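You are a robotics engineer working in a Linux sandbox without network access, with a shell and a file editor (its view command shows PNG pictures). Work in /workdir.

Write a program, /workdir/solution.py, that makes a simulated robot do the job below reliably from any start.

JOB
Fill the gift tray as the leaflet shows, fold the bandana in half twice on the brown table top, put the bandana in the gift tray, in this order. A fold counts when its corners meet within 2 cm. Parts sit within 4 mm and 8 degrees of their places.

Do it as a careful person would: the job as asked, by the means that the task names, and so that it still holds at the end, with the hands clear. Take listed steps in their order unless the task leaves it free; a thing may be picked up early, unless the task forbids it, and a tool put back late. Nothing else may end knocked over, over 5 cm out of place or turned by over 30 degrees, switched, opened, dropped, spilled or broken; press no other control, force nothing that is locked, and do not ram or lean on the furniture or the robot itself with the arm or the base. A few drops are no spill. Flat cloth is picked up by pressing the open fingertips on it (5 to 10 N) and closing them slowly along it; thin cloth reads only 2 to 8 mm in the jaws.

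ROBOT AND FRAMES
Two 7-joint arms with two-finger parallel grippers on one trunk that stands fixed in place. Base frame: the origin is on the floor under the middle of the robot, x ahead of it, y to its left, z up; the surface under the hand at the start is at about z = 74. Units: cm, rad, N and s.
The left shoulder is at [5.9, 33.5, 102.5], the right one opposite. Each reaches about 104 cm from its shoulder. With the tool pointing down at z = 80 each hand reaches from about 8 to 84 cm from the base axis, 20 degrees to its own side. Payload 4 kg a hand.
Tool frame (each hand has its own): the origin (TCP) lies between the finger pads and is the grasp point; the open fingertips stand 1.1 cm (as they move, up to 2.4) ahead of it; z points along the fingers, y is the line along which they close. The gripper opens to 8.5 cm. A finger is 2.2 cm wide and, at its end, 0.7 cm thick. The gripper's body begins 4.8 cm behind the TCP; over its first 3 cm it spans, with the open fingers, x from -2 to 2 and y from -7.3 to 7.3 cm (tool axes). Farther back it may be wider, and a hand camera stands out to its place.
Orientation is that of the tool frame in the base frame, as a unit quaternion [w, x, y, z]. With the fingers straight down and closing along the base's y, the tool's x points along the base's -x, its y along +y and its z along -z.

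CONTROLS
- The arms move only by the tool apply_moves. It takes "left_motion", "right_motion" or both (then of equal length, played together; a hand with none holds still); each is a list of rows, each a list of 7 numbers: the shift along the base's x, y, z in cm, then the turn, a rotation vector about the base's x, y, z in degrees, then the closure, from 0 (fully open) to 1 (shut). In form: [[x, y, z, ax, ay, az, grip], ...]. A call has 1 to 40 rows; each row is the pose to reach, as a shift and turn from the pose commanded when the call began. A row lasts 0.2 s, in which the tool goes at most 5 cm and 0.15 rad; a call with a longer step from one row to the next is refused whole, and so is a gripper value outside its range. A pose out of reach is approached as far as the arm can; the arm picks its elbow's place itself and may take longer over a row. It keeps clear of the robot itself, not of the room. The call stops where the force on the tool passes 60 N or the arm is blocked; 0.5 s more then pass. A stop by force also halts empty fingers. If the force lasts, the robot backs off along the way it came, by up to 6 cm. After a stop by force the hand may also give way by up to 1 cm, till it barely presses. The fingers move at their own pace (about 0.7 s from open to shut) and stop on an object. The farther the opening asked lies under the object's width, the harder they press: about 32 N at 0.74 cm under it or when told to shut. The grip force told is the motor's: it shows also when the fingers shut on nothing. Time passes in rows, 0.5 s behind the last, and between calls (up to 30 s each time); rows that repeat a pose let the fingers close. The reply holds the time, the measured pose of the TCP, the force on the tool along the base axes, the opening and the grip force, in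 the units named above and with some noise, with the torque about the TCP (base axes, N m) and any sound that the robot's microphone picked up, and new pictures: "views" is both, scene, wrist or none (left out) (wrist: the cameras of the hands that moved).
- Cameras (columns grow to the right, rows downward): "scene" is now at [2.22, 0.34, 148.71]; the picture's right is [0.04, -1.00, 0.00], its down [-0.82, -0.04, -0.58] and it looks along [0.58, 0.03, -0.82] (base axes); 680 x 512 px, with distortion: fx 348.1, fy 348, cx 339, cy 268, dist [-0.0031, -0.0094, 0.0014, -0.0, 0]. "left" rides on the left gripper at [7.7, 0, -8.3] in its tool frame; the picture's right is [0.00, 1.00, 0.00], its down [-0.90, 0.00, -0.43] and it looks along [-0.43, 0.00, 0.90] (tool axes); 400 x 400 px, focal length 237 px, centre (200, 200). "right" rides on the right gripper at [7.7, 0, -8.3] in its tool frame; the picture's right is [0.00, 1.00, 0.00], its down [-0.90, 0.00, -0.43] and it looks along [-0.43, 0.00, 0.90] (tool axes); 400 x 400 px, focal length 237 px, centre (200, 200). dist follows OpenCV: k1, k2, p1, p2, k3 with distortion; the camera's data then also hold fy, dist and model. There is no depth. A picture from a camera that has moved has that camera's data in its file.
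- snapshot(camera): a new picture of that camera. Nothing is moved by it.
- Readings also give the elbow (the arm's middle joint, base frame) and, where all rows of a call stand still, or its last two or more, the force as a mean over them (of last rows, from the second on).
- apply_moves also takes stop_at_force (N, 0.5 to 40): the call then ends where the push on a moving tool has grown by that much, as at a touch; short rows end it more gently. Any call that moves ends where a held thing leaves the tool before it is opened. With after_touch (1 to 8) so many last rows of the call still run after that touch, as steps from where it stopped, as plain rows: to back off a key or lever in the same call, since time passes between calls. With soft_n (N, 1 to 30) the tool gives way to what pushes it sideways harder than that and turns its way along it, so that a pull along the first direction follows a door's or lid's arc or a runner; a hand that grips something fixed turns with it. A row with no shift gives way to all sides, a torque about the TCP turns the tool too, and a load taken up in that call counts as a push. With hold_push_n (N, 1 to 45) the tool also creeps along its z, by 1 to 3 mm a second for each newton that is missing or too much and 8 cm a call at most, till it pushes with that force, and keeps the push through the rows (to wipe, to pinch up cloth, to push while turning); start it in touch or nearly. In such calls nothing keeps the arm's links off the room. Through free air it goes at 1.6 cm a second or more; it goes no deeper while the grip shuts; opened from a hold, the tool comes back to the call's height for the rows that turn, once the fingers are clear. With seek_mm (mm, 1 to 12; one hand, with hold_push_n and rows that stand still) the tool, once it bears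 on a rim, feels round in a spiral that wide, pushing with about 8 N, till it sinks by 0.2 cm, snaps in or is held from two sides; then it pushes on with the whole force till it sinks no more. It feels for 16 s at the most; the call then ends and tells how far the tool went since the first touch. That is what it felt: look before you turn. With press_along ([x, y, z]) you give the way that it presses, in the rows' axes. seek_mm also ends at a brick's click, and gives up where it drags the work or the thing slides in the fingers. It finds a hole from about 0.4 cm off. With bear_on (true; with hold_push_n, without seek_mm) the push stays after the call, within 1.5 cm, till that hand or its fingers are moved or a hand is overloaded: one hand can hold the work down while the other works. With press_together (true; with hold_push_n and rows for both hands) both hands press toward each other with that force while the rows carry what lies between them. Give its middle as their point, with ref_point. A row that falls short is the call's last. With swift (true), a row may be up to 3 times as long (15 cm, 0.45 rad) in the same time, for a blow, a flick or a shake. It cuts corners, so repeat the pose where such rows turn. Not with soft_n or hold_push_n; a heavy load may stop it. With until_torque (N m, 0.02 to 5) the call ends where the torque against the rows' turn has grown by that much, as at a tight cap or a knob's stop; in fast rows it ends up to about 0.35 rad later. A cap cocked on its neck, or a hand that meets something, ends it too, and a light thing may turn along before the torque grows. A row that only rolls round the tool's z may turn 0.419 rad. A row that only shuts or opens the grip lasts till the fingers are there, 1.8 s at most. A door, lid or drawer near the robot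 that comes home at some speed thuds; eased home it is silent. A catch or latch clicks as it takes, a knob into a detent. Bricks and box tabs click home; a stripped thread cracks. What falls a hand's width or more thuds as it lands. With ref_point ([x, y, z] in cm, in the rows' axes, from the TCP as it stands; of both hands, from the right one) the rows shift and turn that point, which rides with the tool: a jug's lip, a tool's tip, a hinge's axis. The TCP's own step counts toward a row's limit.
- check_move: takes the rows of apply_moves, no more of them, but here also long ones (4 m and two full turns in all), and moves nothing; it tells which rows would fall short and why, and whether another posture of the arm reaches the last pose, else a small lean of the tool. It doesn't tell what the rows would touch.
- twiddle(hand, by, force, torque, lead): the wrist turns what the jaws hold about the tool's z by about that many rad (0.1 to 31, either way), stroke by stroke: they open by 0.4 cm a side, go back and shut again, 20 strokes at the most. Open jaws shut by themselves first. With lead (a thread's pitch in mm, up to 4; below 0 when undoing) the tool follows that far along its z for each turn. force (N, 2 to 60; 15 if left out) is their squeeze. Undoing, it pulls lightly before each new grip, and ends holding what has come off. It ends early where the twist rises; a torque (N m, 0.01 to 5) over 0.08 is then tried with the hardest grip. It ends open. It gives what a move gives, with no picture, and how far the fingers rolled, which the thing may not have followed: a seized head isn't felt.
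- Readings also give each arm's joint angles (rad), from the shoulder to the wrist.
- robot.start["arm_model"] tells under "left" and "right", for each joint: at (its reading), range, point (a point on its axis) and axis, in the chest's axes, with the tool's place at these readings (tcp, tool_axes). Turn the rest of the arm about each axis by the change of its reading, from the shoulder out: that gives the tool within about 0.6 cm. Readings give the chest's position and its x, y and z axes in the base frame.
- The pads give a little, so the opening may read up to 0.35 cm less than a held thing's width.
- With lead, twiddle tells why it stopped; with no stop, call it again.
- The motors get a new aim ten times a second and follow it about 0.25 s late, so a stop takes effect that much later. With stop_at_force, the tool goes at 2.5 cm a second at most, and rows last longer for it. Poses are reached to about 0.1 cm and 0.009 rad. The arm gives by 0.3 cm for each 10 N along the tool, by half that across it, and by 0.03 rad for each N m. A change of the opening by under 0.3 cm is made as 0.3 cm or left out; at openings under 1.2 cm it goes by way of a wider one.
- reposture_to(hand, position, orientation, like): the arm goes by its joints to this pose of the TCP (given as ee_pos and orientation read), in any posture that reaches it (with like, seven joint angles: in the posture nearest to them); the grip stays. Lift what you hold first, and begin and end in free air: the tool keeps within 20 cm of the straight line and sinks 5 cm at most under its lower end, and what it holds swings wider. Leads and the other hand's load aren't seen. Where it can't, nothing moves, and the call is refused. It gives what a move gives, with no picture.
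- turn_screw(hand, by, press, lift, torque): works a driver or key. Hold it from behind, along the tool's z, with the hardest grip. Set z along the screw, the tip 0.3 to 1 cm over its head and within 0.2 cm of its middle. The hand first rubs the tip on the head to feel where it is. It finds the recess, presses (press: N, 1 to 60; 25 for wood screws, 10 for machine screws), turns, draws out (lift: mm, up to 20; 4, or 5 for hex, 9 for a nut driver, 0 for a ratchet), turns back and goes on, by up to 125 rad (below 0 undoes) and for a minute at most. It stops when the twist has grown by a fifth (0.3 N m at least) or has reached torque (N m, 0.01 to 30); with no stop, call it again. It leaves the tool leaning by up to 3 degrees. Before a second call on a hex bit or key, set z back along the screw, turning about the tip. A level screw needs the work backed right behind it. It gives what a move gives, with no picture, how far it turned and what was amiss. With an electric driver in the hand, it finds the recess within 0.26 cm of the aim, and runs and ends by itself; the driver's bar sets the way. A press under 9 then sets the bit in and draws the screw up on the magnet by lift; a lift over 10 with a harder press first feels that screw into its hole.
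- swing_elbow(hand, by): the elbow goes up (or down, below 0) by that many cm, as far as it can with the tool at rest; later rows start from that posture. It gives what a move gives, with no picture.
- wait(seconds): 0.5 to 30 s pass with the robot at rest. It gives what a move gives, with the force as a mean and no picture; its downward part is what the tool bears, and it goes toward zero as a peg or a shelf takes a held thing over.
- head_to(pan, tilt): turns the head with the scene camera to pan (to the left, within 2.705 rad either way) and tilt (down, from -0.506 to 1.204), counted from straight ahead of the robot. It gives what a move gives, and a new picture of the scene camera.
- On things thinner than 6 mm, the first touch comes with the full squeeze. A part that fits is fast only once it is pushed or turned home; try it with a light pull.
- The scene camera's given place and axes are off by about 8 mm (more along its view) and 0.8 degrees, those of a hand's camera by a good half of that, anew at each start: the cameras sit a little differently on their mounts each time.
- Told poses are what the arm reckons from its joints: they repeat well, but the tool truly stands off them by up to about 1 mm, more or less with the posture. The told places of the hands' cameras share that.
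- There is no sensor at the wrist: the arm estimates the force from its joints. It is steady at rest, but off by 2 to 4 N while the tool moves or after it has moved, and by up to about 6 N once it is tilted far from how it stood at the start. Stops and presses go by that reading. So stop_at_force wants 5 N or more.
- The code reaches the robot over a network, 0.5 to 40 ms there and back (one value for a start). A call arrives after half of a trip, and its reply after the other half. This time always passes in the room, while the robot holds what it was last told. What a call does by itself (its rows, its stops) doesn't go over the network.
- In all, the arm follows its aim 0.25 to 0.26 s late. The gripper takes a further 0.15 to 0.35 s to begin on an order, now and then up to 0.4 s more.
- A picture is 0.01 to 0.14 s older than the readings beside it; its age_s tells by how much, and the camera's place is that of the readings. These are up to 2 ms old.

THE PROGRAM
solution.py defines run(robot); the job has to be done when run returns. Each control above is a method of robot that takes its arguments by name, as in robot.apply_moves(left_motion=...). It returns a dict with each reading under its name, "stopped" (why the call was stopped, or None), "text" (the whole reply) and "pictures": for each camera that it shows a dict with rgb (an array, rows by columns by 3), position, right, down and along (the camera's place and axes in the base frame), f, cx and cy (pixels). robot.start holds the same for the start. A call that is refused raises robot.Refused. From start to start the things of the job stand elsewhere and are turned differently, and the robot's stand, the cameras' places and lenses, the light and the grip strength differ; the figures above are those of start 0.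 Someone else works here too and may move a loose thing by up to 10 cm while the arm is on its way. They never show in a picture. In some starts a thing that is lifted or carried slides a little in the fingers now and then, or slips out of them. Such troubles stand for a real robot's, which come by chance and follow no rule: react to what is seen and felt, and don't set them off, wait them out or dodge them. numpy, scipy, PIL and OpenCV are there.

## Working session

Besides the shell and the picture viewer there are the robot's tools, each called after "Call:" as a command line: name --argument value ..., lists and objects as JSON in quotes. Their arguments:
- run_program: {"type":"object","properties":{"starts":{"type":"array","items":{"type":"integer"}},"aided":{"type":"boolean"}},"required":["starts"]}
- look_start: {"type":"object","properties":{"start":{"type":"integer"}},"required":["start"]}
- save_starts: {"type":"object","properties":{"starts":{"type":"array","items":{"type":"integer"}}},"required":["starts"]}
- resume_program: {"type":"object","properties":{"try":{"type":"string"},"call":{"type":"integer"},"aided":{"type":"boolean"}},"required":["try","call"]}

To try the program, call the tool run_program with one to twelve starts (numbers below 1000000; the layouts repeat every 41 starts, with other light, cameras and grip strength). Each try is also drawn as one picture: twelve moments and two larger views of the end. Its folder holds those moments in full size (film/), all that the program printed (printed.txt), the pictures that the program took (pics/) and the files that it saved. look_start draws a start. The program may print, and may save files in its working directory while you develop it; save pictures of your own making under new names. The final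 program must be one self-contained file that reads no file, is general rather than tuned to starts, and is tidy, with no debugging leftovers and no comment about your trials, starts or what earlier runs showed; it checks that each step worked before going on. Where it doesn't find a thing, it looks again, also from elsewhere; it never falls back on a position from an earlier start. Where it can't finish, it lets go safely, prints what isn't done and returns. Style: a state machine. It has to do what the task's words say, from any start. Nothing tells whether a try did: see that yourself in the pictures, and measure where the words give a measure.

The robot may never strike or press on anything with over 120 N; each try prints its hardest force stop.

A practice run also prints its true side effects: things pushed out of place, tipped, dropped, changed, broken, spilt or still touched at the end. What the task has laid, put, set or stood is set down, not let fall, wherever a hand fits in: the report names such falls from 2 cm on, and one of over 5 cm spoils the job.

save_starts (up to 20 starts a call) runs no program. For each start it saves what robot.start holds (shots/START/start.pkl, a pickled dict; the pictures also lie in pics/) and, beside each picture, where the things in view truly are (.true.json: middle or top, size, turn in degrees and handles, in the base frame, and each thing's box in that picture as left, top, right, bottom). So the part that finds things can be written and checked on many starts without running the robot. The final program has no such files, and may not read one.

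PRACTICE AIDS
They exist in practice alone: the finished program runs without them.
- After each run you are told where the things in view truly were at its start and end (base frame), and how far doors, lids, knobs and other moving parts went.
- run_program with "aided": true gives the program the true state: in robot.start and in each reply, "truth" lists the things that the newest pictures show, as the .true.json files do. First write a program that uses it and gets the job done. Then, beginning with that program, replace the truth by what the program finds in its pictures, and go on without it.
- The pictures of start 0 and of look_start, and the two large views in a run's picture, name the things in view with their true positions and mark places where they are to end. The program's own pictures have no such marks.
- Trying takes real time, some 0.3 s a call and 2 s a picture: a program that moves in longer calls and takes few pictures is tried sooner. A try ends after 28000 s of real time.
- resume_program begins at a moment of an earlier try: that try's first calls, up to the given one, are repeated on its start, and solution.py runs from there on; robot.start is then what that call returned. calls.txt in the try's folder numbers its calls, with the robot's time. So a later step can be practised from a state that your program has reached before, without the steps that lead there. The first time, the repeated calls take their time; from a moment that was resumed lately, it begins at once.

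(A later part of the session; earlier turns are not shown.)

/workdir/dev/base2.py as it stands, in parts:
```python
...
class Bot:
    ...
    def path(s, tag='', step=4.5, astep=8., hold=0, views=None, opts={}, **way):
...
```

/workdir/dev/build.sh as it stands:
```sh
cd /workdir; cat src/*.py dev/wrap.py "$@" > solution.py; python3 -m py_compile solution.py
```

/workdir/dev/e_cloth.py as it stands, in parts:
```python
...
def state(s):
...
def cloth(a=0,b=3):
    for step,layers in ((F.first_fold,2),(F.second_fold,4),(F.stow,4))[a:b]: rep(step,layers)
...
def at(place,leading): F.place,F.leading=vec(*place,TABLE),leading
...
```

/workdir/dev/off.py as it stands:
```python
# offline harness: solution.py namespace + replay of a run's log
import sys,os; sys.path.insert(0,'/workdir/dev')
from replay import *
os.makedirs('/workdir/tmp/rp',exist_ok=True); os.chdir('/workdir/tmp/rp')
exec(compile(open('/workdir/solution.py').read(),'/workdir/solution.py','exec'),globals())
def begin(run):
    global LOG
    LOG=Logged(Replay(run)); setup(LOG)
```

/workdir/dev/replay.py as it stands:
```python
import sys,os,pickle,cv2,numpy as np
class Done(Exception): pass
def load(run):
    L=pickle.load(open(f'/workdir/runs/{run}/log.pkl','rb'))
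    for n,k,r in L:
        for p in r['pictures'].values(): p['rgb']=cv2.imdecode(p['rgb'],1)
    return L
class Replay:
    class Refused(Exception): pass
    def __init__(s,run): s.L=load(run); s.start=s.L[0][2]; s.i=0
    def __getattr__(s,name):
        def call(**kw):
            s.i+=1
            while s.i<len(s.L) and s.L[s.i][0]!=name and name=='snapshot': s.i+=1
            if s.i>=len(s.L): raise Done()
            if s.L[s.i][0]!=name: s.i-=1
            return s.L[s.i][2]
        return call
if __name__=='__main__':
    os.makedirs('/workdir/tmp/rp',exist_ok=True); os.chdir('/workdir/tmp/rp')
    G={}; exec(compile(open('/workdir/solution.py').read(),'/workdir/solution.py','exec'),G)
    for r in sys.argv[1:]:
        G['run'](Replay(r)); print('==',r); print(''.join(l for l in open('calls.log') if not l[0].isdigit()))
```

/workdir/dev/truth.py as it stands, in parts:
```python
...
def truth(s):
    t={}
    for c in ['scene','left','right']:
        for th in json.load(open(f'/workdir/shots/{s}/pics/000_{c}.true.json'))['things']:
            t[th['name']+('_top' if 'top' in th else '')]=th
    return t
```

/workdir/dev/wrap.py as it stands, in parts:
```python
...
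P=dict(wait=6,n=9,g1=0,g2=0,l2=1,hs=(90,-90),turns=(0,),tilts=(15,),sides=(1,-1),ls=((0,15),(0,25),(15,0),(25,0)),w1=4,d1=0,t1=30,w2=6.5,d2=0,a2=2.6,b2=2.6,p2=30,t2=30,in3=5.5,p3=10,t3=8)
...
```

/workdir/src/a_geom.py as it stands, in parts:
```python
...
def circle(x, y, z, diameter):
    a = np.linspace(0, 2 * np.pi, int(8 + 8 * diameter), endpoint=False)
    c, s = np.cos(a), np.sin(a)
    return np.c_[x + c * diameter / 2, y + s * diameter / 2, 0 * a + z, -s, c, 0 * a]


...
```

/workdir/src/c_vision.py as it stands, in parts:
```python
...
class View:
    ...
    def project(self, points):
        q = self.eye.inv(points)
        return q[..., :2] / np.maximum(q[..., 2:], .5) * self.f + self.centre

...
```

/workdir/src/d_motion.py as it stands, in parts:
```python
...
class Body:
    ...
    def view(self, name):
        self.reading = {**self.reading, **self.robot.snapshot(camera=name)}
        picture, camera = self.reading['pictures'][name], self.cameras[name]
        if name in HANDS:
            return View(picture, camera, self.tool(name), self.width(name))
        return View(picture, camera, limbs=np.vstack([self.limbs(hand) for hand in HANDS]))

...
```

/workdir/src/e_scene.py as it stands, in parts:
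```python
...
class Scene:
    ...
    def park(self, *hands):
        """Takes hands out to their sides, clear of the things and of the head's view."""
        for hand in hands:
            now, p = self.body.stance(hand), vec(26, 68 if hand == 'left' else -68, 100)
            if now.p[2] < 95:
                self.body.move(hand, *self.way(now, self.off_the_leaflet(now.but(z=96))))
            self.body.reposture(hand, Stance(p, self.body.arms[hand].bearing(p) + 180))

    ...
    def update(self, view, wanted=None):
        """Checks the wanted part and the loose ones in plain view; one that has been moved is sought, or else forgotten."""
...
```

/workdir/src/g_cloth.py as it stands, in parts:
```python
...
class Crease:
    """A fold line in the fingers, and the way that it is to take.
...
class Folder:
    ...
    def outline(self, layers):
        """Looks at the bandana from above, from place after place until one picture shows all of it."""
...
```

Call:
resume_program --try "046_start3" --call 221 --aided true

```text
start 3: the program ran to its end; ended at 433 s after 16 calls; force stops 0; side effects: bandana is still touched; picture: runs/070_start3/film.png
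truly, at the start (base frame, cm): gift tray middle [53.8, -55.0, 75.5], turned 113.0 degrees; divider bar middle [66.0, -17.8, 75.8], turned -89.0 degrees; velvet insert middle [73.2, -14.7, 77.3], turned 86.0 degrees; yellow miniature middle [43.3, -34.6, 76.5], turned -137.0 degrees; green miniature middle [50.1, -20.1, 76.5], turned -103.0 degrees; blue miniature middle [50.8, -27.3, 76.5], turned -113.0 degrees; pink miniature middle [54.1, -16.8, 76.5], turned 137.0 degrees; hand cream pot middle [56.7, -23.3, 75.6], turned 67.0 degrees; gold scarf ring middle [56.0, -31.5, 74.7], turned -102.0 degrees; silver scarf ring middle [60.9, -17.7, 74.7], turned 17.0 degrees; bandana middle [53.4, 17.0, 74.2], its own corners [[33.7, 28.6, 74.2], [41.2, -2.3, 74.1], [73.1, 4.5, 74.3], [65.8, 36.7, 74.1]], 94% lying open; brown table top top [70.5, -13.0, 74.0], turned -90.0 degrees; gift tray top [57.3, -53.5, 74.4], turned 113.0 degrees
truly, at the end (base frame, cm): gift tray middle [53.5, -55.5, 75.5], turned 113.0 degrees; velvet insert middle [43.5, -59.6, 77.7], turned 113.0 degrees; yellow miniature middle [46.6, -67.2, 79.1], turned 113.0 degrees; green miniature middle [45.4, -64.3, 79.1], turned 112.0 degrees; bandana middle [58.0, 4.0, 74.5], its own corners [[65.8, 18.6, 74.1], [65.4, -10.5, 74.2], [65.5, -10.7, 74.5], [66.3, 17.8, 74.3]], 42% lying open; brown table top top [70.5, -13.0, 74.0], turned -90.0 degrees
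ZeroDivisionError: division by zero
! job seq(b2=4,ls=((0,22),),p2=25)
! crease 5.8 [ 5.62  0.   -1.  ] [-4.22 22.    1.  ] [ 57.71   3.93 268.37] [ 48.     4.   268.37]
! pinch at -17.3 15.9 16.5 -16.9 in 0.4 0.1 0.3 0.4 tilt -0.24 w 0.31
! top 77.6
! pinch at -17.3 15.9 16.5 -16.9 in 2.4 1.7 2.1 2.8 tilt -0.24 w 1.04 0.31
```

Call:
resume_program --try "046_start3" --call 221 --aided true

```text
start 3: the program ran to its end; ended at 432 s after 18 calls; force stops 0; side effects: bandana is still touched; picture: runs/071_start3/film.png
truly, at the start (base frame, cm): gift tray middle [53.8, -55.0, 75.5], turned 113.0 degrees; divider bar middle [66.0, -17.8, 75.8], turned -89.0 degrees; velvet insert middle [73.2, -14.7, 77.3], turned 86.0 degrees; yellow miniature middle [43.3, -34.6, 76.5], turned -137.0 degrees; green miniature middle [50.1, -20.1, 76.5], turned -103.0 degrees; blue miniature middle [50.8, -27.3, 76.5], turned -113.0 degrees; pink miniature middle [54.1, -16.8, 76.5], turned 137.0 degrees; hand cream pot middle [56.7, -23.3, 75.6], turned 67.0 degrees; gold scarf ring middle [56.0, -31.5, 74.7], turned -102.0 degrees; silver scarf ring middle [60.9, -17.7, 74.7], turned 17.0 degrees; bandana middle [53.4, 17.0, 74.2], its own corners [[33.7, 28.6, 74.2], [41.2, -2.3, 74.1], [73.1, 4.5, 74.3], [65.8, 36.7, 74.1]], 94% lying open; brown table top top [70.5, -13.0, 74.0], turned -90.0 degrees; gift tray top [57.3, -53.5, 74.4], turned 113.0 degrees
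truly, at the end (base frame, cm): gift tray middle [53.5, -55.5, 75.5], turned 113.0 degrees; velvet insert middle [43.5, -59.6, 77.7], turned 113.0 degrees; yellow miniature middle [46.6, -67.2, 79.1], turned 113.0 degrees; bandana middle [57.7, 4.4, 74.8], its own corners [[63.3, 19.7, 74.1], [65.7, -8.8, 74.2], [65.8, -9.0, 74.5], [65.4, 17.4, 74.1]], 40% lying open; brown table top top [70.5, -13.0, 74.0], turned -90.0 degrees
ZeroDivisionError: division by zero
! job seq(b2=4,ls=((0,22),),p2=10,lift=2.5)
! crease 5.8 [ 5.66  0.   -1.  ] [-4.26 22.    1.  ] [ 57.66   3.94 268.49] [ 48.     4.   268.49]
! pinch at -17.3 15.9 16.5 -16.9 in 0.3 0.3 0.5 0.2 tilt 0.10 w 0.39
! top 77.6
! pinch at -17.3 15.9 16.5 -16.9 in 0.5 0.8 1.0 0.4 tilt -0.23 w 0.39
! pinch at -17.3 15.9 16.5 -16.9 in 1.4 3.4 3.8 3.2 tilt -0.23 w 0.75 0.39
```

```bash
cd /workdir; python3 - <<'EOF'
import sys; sys.path.insert(0,'/workdir/dev')
from replay import *
rows=[]
for run in ('070_start3','071_start3'):
    L=load(run); rows.append(np.hstack([r['pictures']['left']['rgb'][:,:,::-1] for n,k,r in L if n=='snapshot' and k['camera']=='left']))
cv2.imwrite('tmp/m.png',np.vstack(rows))
EOF
grep -h " l\[" runs/070_start3/calls.log | tail -2 | cut -c1-150
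```

```text
12 apply t428.5 r80  l[3] [63.28  3.66 76.54] F[0.4, 0.5, 0.6] w6.99 g0.2 q[ 0.3  1.1 -0.3] 
14 apply t432.8 r100  l[10] [63.36  3.79 77.19] F[0.0, -0.1, -0.1] w1.04 g35.3 q[ 0.3  1.1 -0.3] 
```

View /workdir/tmp/m.png

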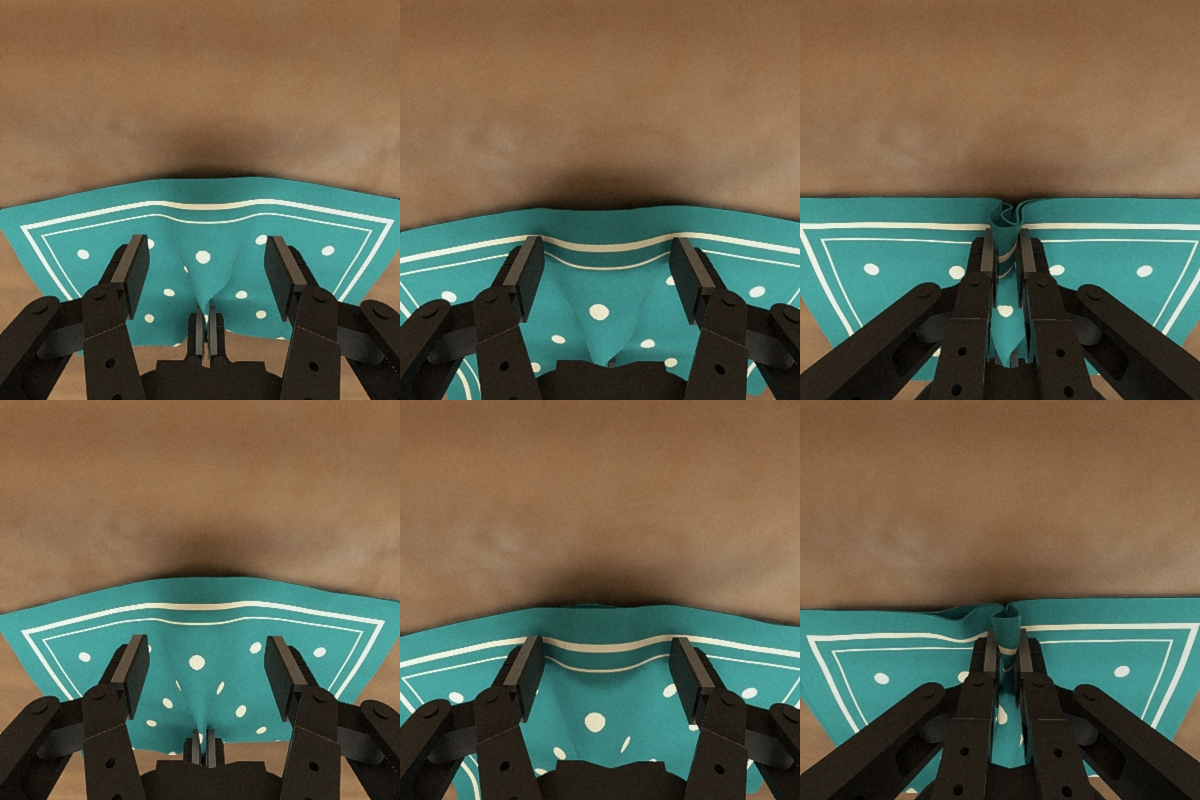

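```bash
cd /workdir; for r in runs/0{34,35,36,37,38,39,4?,5?,60,61}_start3; do echo "== $r"; grep -h '^!' $r/calls.log 2>/dev/null | cut -c1-170; done
```

```text
== runs/034_start3
! job state(3);fold2f(push=14)
! pinch max 28.6 pairs 0.9 0.5 [0.1,14.4,-0.2] [-0.5,-13.9,-0.1] [-0.3,-14.2,0.2] [0.6,13.7,0.0] top 77.4 w 0.6 0.31
! hang max 3.8 pairs 1.8 1.2 [0.2,0.5,-0.3] [-0.8,-0.6,-0.3] [-0.3,-1.7,-0.3] [0.8,1.8,0.8] top 93.7 w 0.36 0.31
! fold2 max 3.9 pairs 2.2 0.8 [0.1,0.1,-0.0] [-0.4,-0.8,-0.0] [-0.5,-1.5,0.2] [0.8,2.2,-0.2] top 77.8 w 2.96 2.99
== runs/035_start3
! job state(3);fold2f(push=4)
! pinch max 29.3 pairs 1.9 0.3 [-0.6,15.0,-0.2] [0.0,-14.3,-0.0] [-0.1,-14.3,0.2] [0.6,13.5,-0.0] top 77.0 w 0.47 0.39
! hang max 5.4 pairs 3.4 0.8 [-0.0,0.3,-0.5] [-0.3,-1.2,-0.8] [-0.8,-1.8,-0.5] [1.2,2.7,1.7] top 94.1 w 0.47 0.29
! fold2 max 4.0 pairs 2.6 0.4 [0.1,-0.0,-0.1] [-0.8,-1.0,-0.1] [-0.7,-1.1,0.3] [1.3,2.2,-0.2] top 77.9 w 2.96 2.99
== runs/036_start3
! job state(3);RB.head_to(pan=-.2,tilt=1.0);stow()
! before max 3.9 along [ 0.1 -0.8 -1.5  2.2] side [ 0.1 -0.4 -0.5  0.8] z [-0.  -0.   0.2 -0.2] top 77.8 w 8.53 8.53
! extent [16.5 17.6]
! pinch max 3.3 along [-0.1 -0.9 -1.2  2. ] side [ 0.1 -0.3 -0.3  0.5] z [-0.1  0.   0.3 -0.2] top 79.4 w 8.53 0.36
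! hang max 5.6 along [ 1.6 -1.1 -2.7  2. ] side [ 1.8 -1.2 -1.8  1. ] z [ 0.3 -0.4 -0.3  0.3] top 91.4 w 8.53 0.31
! over max 7.7 along [ 3.  -2.1 -4.   3.2] side [ 1.9 -0.4 -1.3 -0.1] z [ 0.3 -0.2  0.2 -0.3] top 90.7 w 8.53 0.31
! laid max 1.8 along [ 0.1 -0.7  0.2  0.4] side [ 0.  -0.1  0.1  0. ] z [ 0.5 -0.7  0.8 -0.5] top 79.3 w 8.53 0.31
! stowed max 1.8 along [ 0.1 -0.7  0.2  0.4] side [ 0.  -0.1  0.1  0. ] z [ 0.5 -0.7  0.8 -0.5] top 78.3 w 8.53 8.48
== runs/037_start3
! job state(3);fold2f(w0=5,zend=.55,more=3,end=13)
! start 16.5 16.9 16.4 17.0 e 0.5 -0.0 0.2 0.3
! pinch 14.1 14.9 14.9 15.1 e 1.4 0.7 0.1 0.2 w 0.75 0.29
! hang 4.5 al 2.1 1.6 -1.5 -2.3 sd 0.8 -0.4 -0.9 0.4 z 1.0 -0.6 -0.6 0.3 top 93.2 w 0.47 0.29
! laid 2.8 al 1.5 -0.2 -1.0 -0.4 sd 0.8 -0.7 -0.5 0.5 z -0.3 -0.2 0.0 0.4 top 77.0 w 0.47 0.29
! fold2 2.9 al 1.6 -0.1 -1.0 -0.6 sd 0.8 -0.8 -0.5 0.4 z -0.3 -0.2 0.0 0.4 top 77.9 w
== runs/038_start3
! job state(3);fold2f(w0=5,sign=1,end=4,tilt=(15,45),ln=(5,30),zend=1,wo=2)
! start 17.0 16.4 16.9 16.5 e 0.3 0.2 -0.0 0.5
! pinch 14.4 14.1 14.0 13.5 e 1.2 1.0 1.9 2.3 w 0.36 0.68
! hang 3.4 al 1.4 0.6 -0.2 -1.8 sd -0.9 0.1 0.6 0.3 z 0.2 -0.4 -0.1 0.3 top 93.5 w 0.31 0.23
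! laid 1.9 al 0.4 -0.3 -0.5 0.3 sd -0.9 -0.2 0.8 0.2 top 76.9 w 0.31 0.23
! fold2 1.9 al 0.4 -0.3 -0.5 0.3 sd -0.8 -0.2 0.8 0.2 top 76.9 w
== runs/039_start3
! job state(3);fold2g()
! pinch 15.5 15.2 15.5 14.2 e 0.6 0.5 -0.1 0.4 w 0.36
! hang 6.2 al 2.3 0.9 0.4 -3.6 sd -0.7 -0.0 0.1 0.7 z 0.1 -0.5 -0.7 1.0 top 92.2 w 0.36
! fold2 1.4 al 0.6 -0.5 -0.6 0.6 sd -0.7 0.1 0.1 0.5 top 76.6 w
== runs/040_start3
! job state(3);fold2g(w0=4,more=6,end=16)
! pinch 15.3 14.9 15.7 15.1 e 1.0 1.0 0.1 0.6 w 0.29
! hang 25.5 al 2.6 12.6 -12.9 -2.3 sd -3.6 2.0 3.7 -2.0 z 1.0 -0.5 -0.7 0.2 top 92.0 w 0.23
! fold2 16.3 al 0.9 7.1 -9.0 1.0 sd -5.3 4.0 6.5 -5.2 z -0.4 -0.3 -0.4 1.2 top 78.2 w
== runs/041_start3
! job state(3);relay();relay()
! L 17.2 w 0.88 0.88 z -0.2 -0.2 -0.2 0.5 max 3.5 al 1.3 -0.9 -1.1 0.6 sd 1.8 -0.6 -0.5 -0.8 top 77.7
! L 16.7 w 0.31 0.29 z -0.3 -0.5 -0.5 1.4 max 2.5 al 0.3 -0.8 -0.9 1.5 sd -0.1 0.1 0.4 -0.2 top 77.7
== runs/042_start3
! job state(3);relay(inn=5.5);relay(inn=5.5)
! L 17.2 w 0.83 0.81 z -1.0 -0.6 0.0 1.5 max 1.7 al -0.5 -0.3 -0.2 1.0 sd 0.4 -0.2 -0.2 -0.1 top 76.5
! L 16.4 w 0.73 0.6 z -0.4 -0.3 -0.4 1.2 max 1.6 al 0.1 -0.5 -0.5 1.0 sd -0.6 -0.1 0.5 0.2 top 76.4
== runs/043_start3
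! job state(3);fold2g(w0=5.5,a=5);relay(inn=6.5,tilt=(0,0))
! pinch 13.9 13.6 14.9 13.7 e 1.8 1.7 0.6 1.3 w 0.47
! hang 5.6 al 2.3 0.7 0.0 -3.0 sd 1.0 1.0 -2.1 -0.0 z -0.6 -0.9 0.5 1.1 top 93.6 w 0.29
! fold2 3.9 al -0.0 -0.8 0.0 0.8 sd 1.4 1.4 -2.4 -0.5 top 77.9 w
! L 15.6 w 0.81 0.68 z -0.8 -0.8 0.2 1.6 max 3.3 al 0.1 -0.7 -0.2 0.8 sd 0.8 1.5 -1.8 -0.7 top 78.6
== runs/044_start3
! job state(3);fold2g(w0=6.5,a=6.5,push=22);relay(inn=6.5,tilt=(0,0))
! pinch 14.0 13.6 14.2 13.7 e 1.1 1.1 0.7 1.2 w 0.65
== runs/045_start3
! job state(3); cloth()
== runs/046_start3
! job state(3); cloth()
! hang pairs 1.4(1.4 -0.1 0.2) 1.9(1.7 -0.7 0.4) top 91.7 0.21 0.21
! first_fold pairs 0.7(0.1 -0.6 0.3) 0.7(0.6 -0.4 0.2) top 75.9
! hang 3.7 x -0.3 0.1 -0.6 0.9 y 1.8 -1.2 -0.8 0.2 z -1.7 0.5 0.3 0.8 top 93.5 0.39
! second_fold 4.0 x 0.1 0.0 -0.2 0.1 y 2.9 -1.1 -1.1 -0.8 z -0.1 -0.0 -0.1 0.3 top 77.1
== runs/047_start3
! job state(3); at((58,4),180); cloth(1,2)
! pinch at -17.3 15.9 16.5 -16.9 in 1.0 1.4 2.7 2.2 tilt -0.00 w 0.47
! hang 2.2 x -0.1 0.0 -0.6 0.7 y 0.3 -0.4 -0.4 0.4 z -0.9 -0.7 0.6 1.1 top 93.2 0.29
! second_fold 3.3 x 0.6 0.5 -1.3 0.2 y 1.5 0.9 -1.2 -1.1 z -0.0 -0.0 -0.0 0.1 top 77.4
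== runs/048_start3
! job state(3); [cyc(*x) for x in ((18,),(30,),(8,),(18,2),(18,20),(18,8,6,11),(18,8,6,4))]
! (18, 8, 6, 7.7, 0) F6 14 0.6 in 2.1 2.3 2.6 2.1 rest 0.2 -0.3 0.1 0.3
! (30, 8, 6, 7.7, 0) F10 20 0.68 in 2.3 2.4 2.5 2.3 rest 1.3 0.5 0.7 1.2
! (8, 8, 6, 7.7, 0) F5 8 0.68 in 1.9 1.6 1.6 2.2 rest -0.5 -1.3 -1.3 -0.3
! (18, 2, 6, 7.7, 0) F7 13 0.36 in 2.1 2.4 2.5 2.8 rest -0.5 0.5 0.6 0.4
! (18, 20, 6, 7.7, 0) F8 13 0.44 in 2.2 2.5 2.5 2.3 rest -0.2 0.0 0.0 -0.2
! (18, 8, 6, 11, 0) F8 15 0.65 in 1.6 1.8 1.8 1.6 rest 0.6 0.2 0.2 0.5
! (18, 8, 6, 4, 0) F8 13 0.31 in 5.9 1.1 1.1 6.0 rest 5.5 -1.1 -1.2 5.6
== runs/049_start3
! job state(3); at((58,4),180); cloth(1,2)
! pinch at -17.2 15.9 16.5 -16.9 in 1.6 2.0 2.6 2.8 tilt 0.23 w 0.31
! again
! pinch at -16.0 15.4 15.5 -14.5 in 2.0 2.8 3.0 2.4 tilt 0.11 w 0.65
! hang 4.5 x 1.5 -0.3 -2.5 1.5 y 1.2 -0.8 -0.1 -0.1 z -1.5 0.5 0.0 0.8 top 94.3 0.31
! second_fold 4.4 x 1.3 -0.3 -1.6 0.7 y 2.6 -1.6 -0.6 -0.5 z -0.4 -0.1 -0.3 0.7 top 77.0
== runs/050_start3
! job state(3); squeeze(3); at((58,4),180); cloth(1,2)
! squeezed pairs 0.5(0.4 -0.3 0.2) 0.8(0.0 -0.7 0.3) top 77.6 0.21 0.21
! fold1 pairs 0.6(0.5 -0.3 0.2) 0.8(0.0 -0.7 0.3) top 77.3
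! pinch at -17.2 16.0 16.7 -16.9 in 1.5 2.0 2.3 2.5 tilt 0.35 w 0.52
! hang 6.0 x 0.4 -0.4 -2.9 2.9 y 0.4 -0.4 -0.6 0.5 z -1.0 -0.2 0.0 1.2 top 93.5 0.29
! second_fold 3.5 x 1.0 -0.1 -1.1 0.3 y 1.8 -0.7 -1.1 -0.1 z -0.2 -0.2 -0.2 0.6 top 77.4
== runs/051_start3
! job only_pinch(p2=35)
! force [19.6] [38.4]
! pinch at -17.2 16.0 16.6 -16.8 in 3.1 2.9 3.9 3.1 tilt 0.58 w 0.31
== runs/052_start3
! job only_pinch(p2=35,n=20)
! force [19.1] [38.8]
! pinch at -17.2 16.0 16.6 -16.8 in 2.8 1.9 2.0 3.0 tilt 0.92 w 0.36
== runs/053_start3
! job only_pinch(p2=12,n=20)
! force [8.2] [10.6]
! pinch at -17.2 15.9 16.5 -16.9 in 1.3 1.4 2.6 2.7 tilt 0.00 w 0.36
== runs/054_start3
! job only_pinch(p2=20,n=2)
! force [11.8] [22.3]
! pinch at -17.2 15.9 16.5 -16.8 in 1.4 1.7 2.6 1.8 tilt 0.24 w 1.72
== runs/055_start3
! job only_pinch(p2=35)
! force [34.3]
! pinch at -17.2 16.0 16.6 -16.8 in 3.5 2.7 2.9 3.6 tilt -0.11 w 0.31
== runs/056_start3
! job only_pinch(p2=25)
! force [22.3]
! pinch at -17.2 15.9 16.5 -16.8 in 3.0 2.7 3.1 3.1 tilt -0.23 w 0.44
== runs/057_start3
! job only_pinch(p2=35,n=5,w2=5)
! force [35.0]
! pinch at -17.3 15.9 16.5 -16.9 in 1.1 1.8 1.9 1.8 tilt 0.00 w 0.99
== runs/058_start3
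! job only_pinch(p2=30,n=5,w2=8)
! force [29.2]
! pinch at -17.2 15.9 16.5 -16.9 in 4.7 3.6 3.8 4.8 tilt 0.00 w 0.47
== runs/059_start3
! job f2()
! pinch at -17.3 15.9 16.5 -16.9 in 2.3 3.4 3.5 2.7 tilt 0.23 w 0.36
! hang 3.7 al -0.0 -0.6 -0.1 0.6 sd -1.3 1.8 0.9 -1.5 z -0.7 -0.2 -0.1 0.8 top 93.1 0.36
! laid 6.0 al 0.5 0.2 -0.0 -0.7 sd -2.2 3.3 1.5 -2.7 z -0.2 0.4 -0.2 -0.1 top 77.5 0.36
! second_fold 6.1 al 0.6 0.2 -0.1 -0.6 sd -2.2 3.3 1.5 -2.7 top 76.5
== runs/060_start3
! job f2(g2=.1)
! pinch at -17.3 15.9 16.5 -16.9 in 2.2 2.2 2.5 2.9 tilt 0.23 w 0.36
! hang 3.3 al -0.7 0.5 -0.0 0.2 sd -1.2 1.8 0.3 -0.9 z -0.6 -0.4 0.2 0.8 top 93.0 0.36
! laid 3.3 al 1.0 0.5 -1.3 -0.2 sd -0.5 1.9 -0.8 -0.6 top 77.4 0.36
! second_fold 3.3 al 1.0 0.5 -1.3 -0.2 sd -0.5 1.9 -0.8 -0.7 top 77.1
== runs/061_start3
! job close_test()
```

```bash
cd /workdir; cat >> dev/e_cloth.py <<'EOF'
def seq2(ps=(25,12),order=('left','right'),go=False,ws=None,**kw):
    state(3); at((58,4),180); scene.park('left'); P.update(hs=(90,),sides=(-1,),ls=((0,15),)); P.update(kw); body.can_go_together=lambda w:True
    if not go: F.lift_and_lay=F.let_go=lambda *a:1/0
    pinch=F.pinch
    def pinch2(crease,closing,push,least):
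        for i,(h,p) in enumerate(zip(order,ps)):
            pinch(Crease(body,{h:crease.hands[h]},ws[i] if ws else crease.opening,crease.take,crease.lift,crease.lay),closing,p,least); body.view('left')
        return True
    F.pinch=pinch2; cloth(1,2)
EOF
sh dev/build.sh dev/e_cloth.py; printf 'seq2(a2=3.5,ls=((0,20),),go=True)\nseq2(a2=5,b2=2.2,ls=((0,25),),go=True)\n' > tmp/queue.txt
```

```text
(no output)
```

Call:
resume_program --try "046_start3" --call 221 --aided true

```text
start 3: the program ran to its end; ended at 448 s after 24 calls; force stops 0; side effects: none; picture: runs/072_start3/film.png
truly, at the start (base frame, cm): gift tray middle [53.8, -55.0, 75.5], turned 113.0 degrees; divider bar middle [66.0, -17.8, 75.8], turned -89.0 degrees; velvet insert middle [73.2, -14.7, 77.3], turned 86.0 degrees; yellow miniature middle [43.3, -34.6, 76.5], turned -137.0 degrees; green miniature middle [50.1, -20.1, 76.5], turned -103.0 degrees; blue miniature middle [50.8, -27.3, 76.5], turned -113.0 degrees; pink miniature middle [54.1, -16.8, 76.5], turned 137.0 degrees; hand cream pot middle [56.7, -23.3, 75.6], turned 67.0 degrees; gold scarf ring middle [56.0, -31.5, 74.7], turned -102.0 degrees; silver scarf ring middle [60.9, -17.7, 74.7], turned 17.0 degrees; bandana middle [53.4, 17.0, 74.2], its own corners [[33.7, 28.6, 74.2], [41.2, -2.3, 74.1], [73.1, 4.5, 74.3], [65.8, 36.7, 74.1]], 94% lying open; brown table top top [70.5, -13.0, 74.0], turned -90.0 degrees; gift tray top [57.3, -53.5, 74.4], turned 113.0 degrees
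truly, at the end (base frame, cm): gift tray middle [53.5, -55.5, 75.5], turned 113.0 degrees; divider bar middle [47.3, -58.1, 76.2], turned -67.0 degrees; velvet insert middle [43.5, -59.6, 77.7], turned 113.0 degrees; yellow miniature middle [46.6, -67.2, 79.1], turned 113.0 degrees; green miniature middle [45.4, -64.3, 79.1], turned 112.0 degrees; blue miniature middle [44.3, -61.5, 79.1], turned 113.0 degrees; pink miniature middle [43.1, -58.5, 79.1], turned 113.0 degrees; hand cream pot middle [41.6, -55.2, 78.2], turned 121.0 degrees; gold scarf ring middle [40.3, -51.9, 78.9], turned -102.0 degrees; silver scarf ring middle [40.3, -52.0, 80.4], turned 15.0 degrees; bandana middle [51.3, 4.8, 74.5], its own corners [[57.3, 14.7, 74.1], [59.1, 13.2, 74.1], [59.6, 12.3, 74.1], [57.8, 14.1, 74.5]], 26% lying open; brown table top top [70.5, -13.0, 74.0], turned -90.0 degrees; gift tray top [57.0, -54.0, 74.4], turned 113.0 degrees
<run_path>.Trouble: the left hand was stopped: the arm fell short
! job seq2(a2=3.5,ls=((0,20),),go=True)
! crease 5.4 [ 4.71  0.   -1.  ] [-5.61 20.    1.  ] [ 57.7    3.92 268.67] [ 51.     0.   268.67]
! pinch at -17.3 15.9 16.5 -16.9 in 3.6 2.7 3.0 3.9 tilt 0.10 w 0.31
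! pinch at -13.7 13.2 13.5 -13.0 in -0.8 -0.8 -0.8 -1.1 tilt -0.23 w 0.31
! hang 3.6 al 0.4 0.8 -2.0 0.8 sd 1.4 -0.8 -1.1 0.6 z -0.8 0.4 0.3 0.2 top 93.8 0.31 0.31
! laid 3.3 al 1.1 -0.4 -1.3 0.6 sd 1.2 -0.7 -1.2 0.7 top 78.5 0.31 0.31
```

Call:
resume_program --try "046_start3" --call 221 --aided true

```text
start 3: the program ran to its end; ended at 460 s after 26 calls; force stops 0; side effects: none; picture: runs/073_start3/film.png
truly, at the start (base frame, cm): gift tray middle [53.8, -55.0, 75.5], turned 113.0 degrees; divider bar middle [66.0, -17.8, 75.8], turned -89.0 degrees; velvet insert middle [73.2, -14.7, 77.3], turned 86.0 degrees; yellow miniature middle [43.3, -34.6, 76.5], turned -137.0 degrees; green miniature middle [50.1, -20.1, 76.5], turned -103.0 degrees; blue miniature middle [50.8, -27.3, 76.5], turned -113.0 degrees; pink miniature middle [54.1, -16.8, 76.5], turned 137.0 degrees; hand cream pot middle [56.7, -23.3, 75.6], turned 67.0 degrees; gold scarf ring middle [56.0, -31.5, 74.7], turned -102.0 degrees; silver scarf ring middle [60.9, -17.7, 74.7], turned 17.0 degrees; bandana middle [53.4, 17.0, 74.2], its own corners [[33.7, 28.6, 74.2], [41.2, -2.3, 74.1], [73.1, 4.5, 74.3], [65.8, 36.7, 74.1]], 94% lying open; brown table top top [70.5, -13.0, 74.0], turned -90.0 degrees; gift tray top [57.3, -53.5, 74.4], turned 113.0 degrees
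truly, at the end (base frame, cm): gift tray middle [53.5, -55.5, 75.5], turned 113.0 degrees; divider bar middle [47.3, -58.1, 76.2], turned -67.0 degrees; velvet insert middle [43.5, -59.6, 77.7], turned 113.0 degrees; pink miniature middle [43.1, -58.5, 79.1], turned 113.0 degrees; hand cream pot middle [41.6, -55.2, 78.2], turned 121.0 degrees; gold scarf ring middle [40.3, -51.9, 78.9], turned -102.0 degrees; silver scarf ring middle [40.3, -52.0, 80.4], turned 15.0 degrees; bandana middle [51.0, 8.8, 74.5], its own corners [[57.2, 18.8, 74.1], [57.8, 17.7, 74.1], [58.2, 17.2, 74.1], [57.3, 18.4, 74.6]], 25% lying open; brown table top top [70.5, -13.0, 74.0], turned -90.0 degrees; gift tray top [57.0, -54.0, 74.4], turned 113.0 degrees
ok
! job seq2(a2=5,b2=2.2,ls=((0,25),),go=True)
! crease 6.2 [ 3.21  0.   -1.  ] [-6.01 25.    1.  ] [ 57.74   3.95 268.52] [ 51.     4.   268.52]
! pinch at -17.2 15.9 16.5 -16.9 in 3.1 2.7 3.1 3.3 tilt -0.08 w 0.39
! pinch at -14.2 13.2 13.4 -13.6 in -0.6 -1.1 -1.1 -0.8 tilt 0.03 w 0.36
! hang 4.9 al 0.2 0.0 -2.5 2.3 sd 0.9 -0.1 -0.7 -0.1 z -0.7 0.1 0.1 0.7 top 94.0 0.39 0.36
! laid 1.9 al 0.8 -0.3 -0.8 0.3 sd 0.5 -0.2 -0.6 0.3 top 78.5 0.39 0.36
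! second_fold 1.9 al 0.8 -0.3 -0.8 0.4 sd 0.4 -0.2 -0.6 0.3 top 77.9
```

```bash
cd /workdir; cat > tmp/t1.py <<'EOF'
exec(open('/workdir/dev/off.py').read())
begin('073_start3'); state(3); at((58,4),180); scene.park('left')
o=F.outline(2); v=o.view; c=np.array(LOG.truth['bandana']['own_corners']); print(c, body.cameras['right'].mount)
rgb=LOG.r.L[LOG.r.i][2]['pictures']['right']['rgb']
S=4; im=cv2.resize(rgb[60:230,50:350,::-1],None,fx=S,fy=S,interpolation=cv2.INTER_CUBIC)
for pts,col in ((c,(0,0,255)),(o.corners,(255,0,0))):
    for u in v.project(pts): cv2.circle(im,tuple(((u+.5-(50,60))*S).astype(int).tolist()),3,col,-1)
cv2.imwrite('/workdir/tmp/m.png',im)
EOF
python3 tmp/t1.py; sed -n 1,140p src/c_vision.py; grep -h "fell\| l\[" runs/072_start3/calls.log | tail -3 | cut -c1-200
```

```text
  outline True 550 [ 49.48  20.33  49.58 -12.01  65.83 -13.06  66.05  20.53]
[[ 65.6  21.   74.1]
 [ 65.8 -12.2  74.2]
 [ 65.9 -12.8  74.5]
 [ 66.2  20.6  74.3]] [ 0.16 -0.01 -0.09 -0.15 -0.16 -0.11]


# ---------------------------------------------------------------- seeing

def tip_reach(opening):
    """How far the fingertips stand ahead of the TCP."""
    return np.sqrt(32.66 - (opening / 2 - .55) ** 2) - 3.255


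def finger_shades(opening):
    """Boxes in the tool frame that cover all that the palm and the fingers hide from the hand's camera."""
    tip, palm = tip_reach(opening), Solid(0, 0, (3.6, 7), -8, -4.9)
    return [palm] + [Solid(0, side * (opening / 2 + middle), size, tip - far, tip - near) for side in (-1, 1)
                     for middle, size, far, near in ((.6, (2.6, 1.6), 2, -.2), (1., (2.8, 2.4), 4, 1.2), (1.9, (3.6, 4.2), 7.5, 3))]


class Camera:
    """What is learnt about one camera: the error of its mount (cm, degrees), and how it shows the table's brown."""

    def __init__(self):
        self.mount, self.calibrated, self.brown = np.zeros(6), False, None


class View:
    """One picture, with the camera that took it, its hand's tool at that moment, and points along the arms in view."""

    def __init__(self, picture, camera, tool=None, opening=0., limbs=()):
        axes = np.array([picture['right'], picture['down'], picture['along']]).T
        self.told = Frame(picture['position'], Rotation.from_matrix(axes).as_matrix())
        self.camera, self.tool, self.limbs = camera, tool, limbs
        self.shades = finger_shades(opening) if tool else []
        self.f, self.centre = vec(picture['f'], picture.get('fy', picture['f'])), vec(picture['cx'], picture['cy']) - .5
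        rgb = np.asarray(picture['rgb'], np.float32)
        if picture.get('dist') is not None:
            lens = np.array([[self.f[0], 0, self.centre[0]], [0, self.f[1], self.centre[1]], [0, 0, 1]])
            rgb = cv2.undistort(rgb, lens, vec(*picture['dist']))
        self.rgb, self.size = cv2.GaussianBlur(rgb, (0, 0), .7), vec(*rgb.shape[1::-1])
        if camera.brown is None:
            camera.brown = self.table_colour()

    def colour(self):
        """A mask for each colour, told by red and blue against green and by brightness, all against the table's."""
        logs = np.log(self.rgb + 4) - self.camera.brown
        red, blue, light = logs[..., 0] - logs[..., 1], logs[..., 2] - logs[..., 1], logs.mean(2)
        brown = (np.abs(red) < .12) & (np.abs(blue + 1.7 * red) < .15)
        return {
            'brown': brown,
            'gold': (blue + 2 * red < -.21) & (blue < -.04) & (red > -.2) & (red < .3),
            'green': (red < -.2) & (blue < np.minimum(-.25 - red, .15)),
            'teal': (red < -.62) & (blue > .22) & (blue < .52),
            'blue': (red < -.1) & (blue > .2 + .7 * np.minimum(-red, .3) + .25 * np.maximum(-.45 - red, 0)),
            'red': (red > .05) & (blue > .08) & (blue + red > .28),
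            'pale': (red > -.45) & (red < -.13) & (blue > .02) & (blue < .43) & (light > -.1),
            'black': (light < -.6) & (red < -.1) & (blue > .05) & (blue < .4)}

    @property
    def eye(self):
        return self.told @ Frame(self.camera.mount[:3], turn(self.camera.mount[3:]))

    def logs_at(self, points):
        pixels = self.project(points)
        return np.log(self.sample(pixels[None, self.inside(pixels)])[0] + 4)

    def table_colour(self):
        """The commonest brown in the direction of the table top."""
        found = self.logs_at(np.array(list(itertools.product(range(35, 90), range(-65, 45), [TABLE])), float))
        tint, middle = found[:, [0, 2]] - found[:, [1]], vec(.33, -.38)
        for width in (.18, .13, .1, .1):
            chosen = norm(tint - middle, axis=1) < width
            middle = np.median(tint[chosen], 0)
        return np.median(found[chosen], 0)

    def take_colours_from(self, tray_pose):
        """The table's sheen shifts its colour in close views; the tray's matt floor is the steadier standard."""
        floor = np.array(list(itertools.product(range(-6, 7), range(-8, 9), [TRAY_WALL])), float)
        self.camera.brown = np.median(self.logs_at(tray_pose(floor)), 0) - (.58, .815, 1.)

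    def project(self, points):
        q = self.eye.inv(points)
        return q[..., :2] / np.maximum(q[..., 2:], .5) * self.f + self.centre

    def inside(self, pixels, margin=1):
        return ((pixels >= margin) & (pixels <= self.size - 1 - margin)).all(-1)

    def ground(self, pixels, z):
        """Where the rays of these pixels meet the level z."""
        eye = self.eye
        rays = np.c_[(pixels - self.centre) / self.f, np.ones(len(pixels))] @ eye.R.T
        return eye.p + rays * ((z - eye.p[2]) / np.minimum(rays[:, 2], -.05))[:, None]

    def sample(self, pixels, image=None):
        pixels = pixels.astype(np.float32)
        return cv2.remap(self.rgb if image is None else image, pixels[..., 0], pixels[..., 1], cv2.INTER_CUBIC,
                         borderMode=cv2.BORDER_REPLICATE)

    def sees(self, points, placed, own=None):
        """Which points are in the picture and hidden neither by the fingers nor by the placed things."""
        eye, seen = self.eye.p, self.inside(self.project(points), 4)
        for thing, pose in placed.items():
            local, origin = pose.inv(points), pose.inv(eye)
            for solid in thing.solids:
                seen &= ~solid.hides(local, origin, -.09 if thing is own else .1)
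        for solid in self.shades:
            seen &= ~solid.hides(self.tool.inv(points), self.tool.inv(eye))
        return seen

    def cover(self, placed):
        """A mask of the pixels that the arms, the fingers and the placed things take up."""
        mask = np.zeros(self.rgb.shape[:2], np.uint8)
        corners = np.array(list(itertools.product((-1, 1), repeat=3)))
        shapes = [(pose, solid, 3 if thing.name == 'leaflet' else .3) for thing, pose in placed.items() for solid in thing.solids]
        for pose, solid, margin in shapes + [(self.tool, solid, 0) for solid in self.shades]:
            points = pose(solid.mid + corners * (solid.half + margin))
            if self.eye.inv(points)[:, 2].max() > 1:
                cv2.fillConvexPoly(mask, cv2.convexHull(np.round(self.project(points)).astype(np.int32)), 1)
        for point in self.limbs:
            depth = self.eye.inv(point)[2]
            if depth > 12:
                cv2.circle(mask, np.round(self.project(point)).astype(int).tolist(), int(8 * self.f[0] / depth), 1, -1)
        return mask > 0

    def cloth(self):
        """A mask of the bandana with its white pattern."""
        teal = cv2.morphologyEx(self.colour['teal'].astype(np.uint8), cv2.MORPH_OPEN, np.ones((2, 2), np.uint8))
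        near = cv2.morphologyEx(teal, cv2.MORPH_CLOSE, np.ones((15, 15), np.uint8))
        return ndimage.binary_fill_holes(near)


class Finder:
    """Finds a thing by colour: a pose is good where its shape covers its colours and just outside they end."""

    def __init__(self, thing, views, others):
        self.thing, self.views, self.maps = thing, views, []
        colours = [solid.colour for solid in thing.looks]
        for view in views:
            unknown = view.cover(others) | view.colour['black'] | view.cloth()
            against = np.where(view.colour['brown'], -1, -.3)
            self.maps.append(np.array([np.pad(np.where(view.colour[c], 1, against) * ~unknown, 1) for c in colours]))
        self.skins = [self.skin(0), self.skin(.7 * thing.grain)]
23 apply t446.6 r162  l[4] [55.61 -3.26 85.18] F[-0.4, -0.2, 0.2] w2.44 g0.0 q[ 0.2  1.8 -0.7] r[4] [43.14 -2.85 85.23] F[-0.7, -0.3, -1.1] w2.39 g0.0 q[-0.8  0.3  0.2] 
24 apply t448.3 r164  l[3] [55.57 -3.22 92.41] F[-1.0, 0.7, 0.5] w2.44 g0.2 q[ 0.5  2.1 -0.6] 
<run_path>.Trouble: the left hand was stopped: the arm fell short
```

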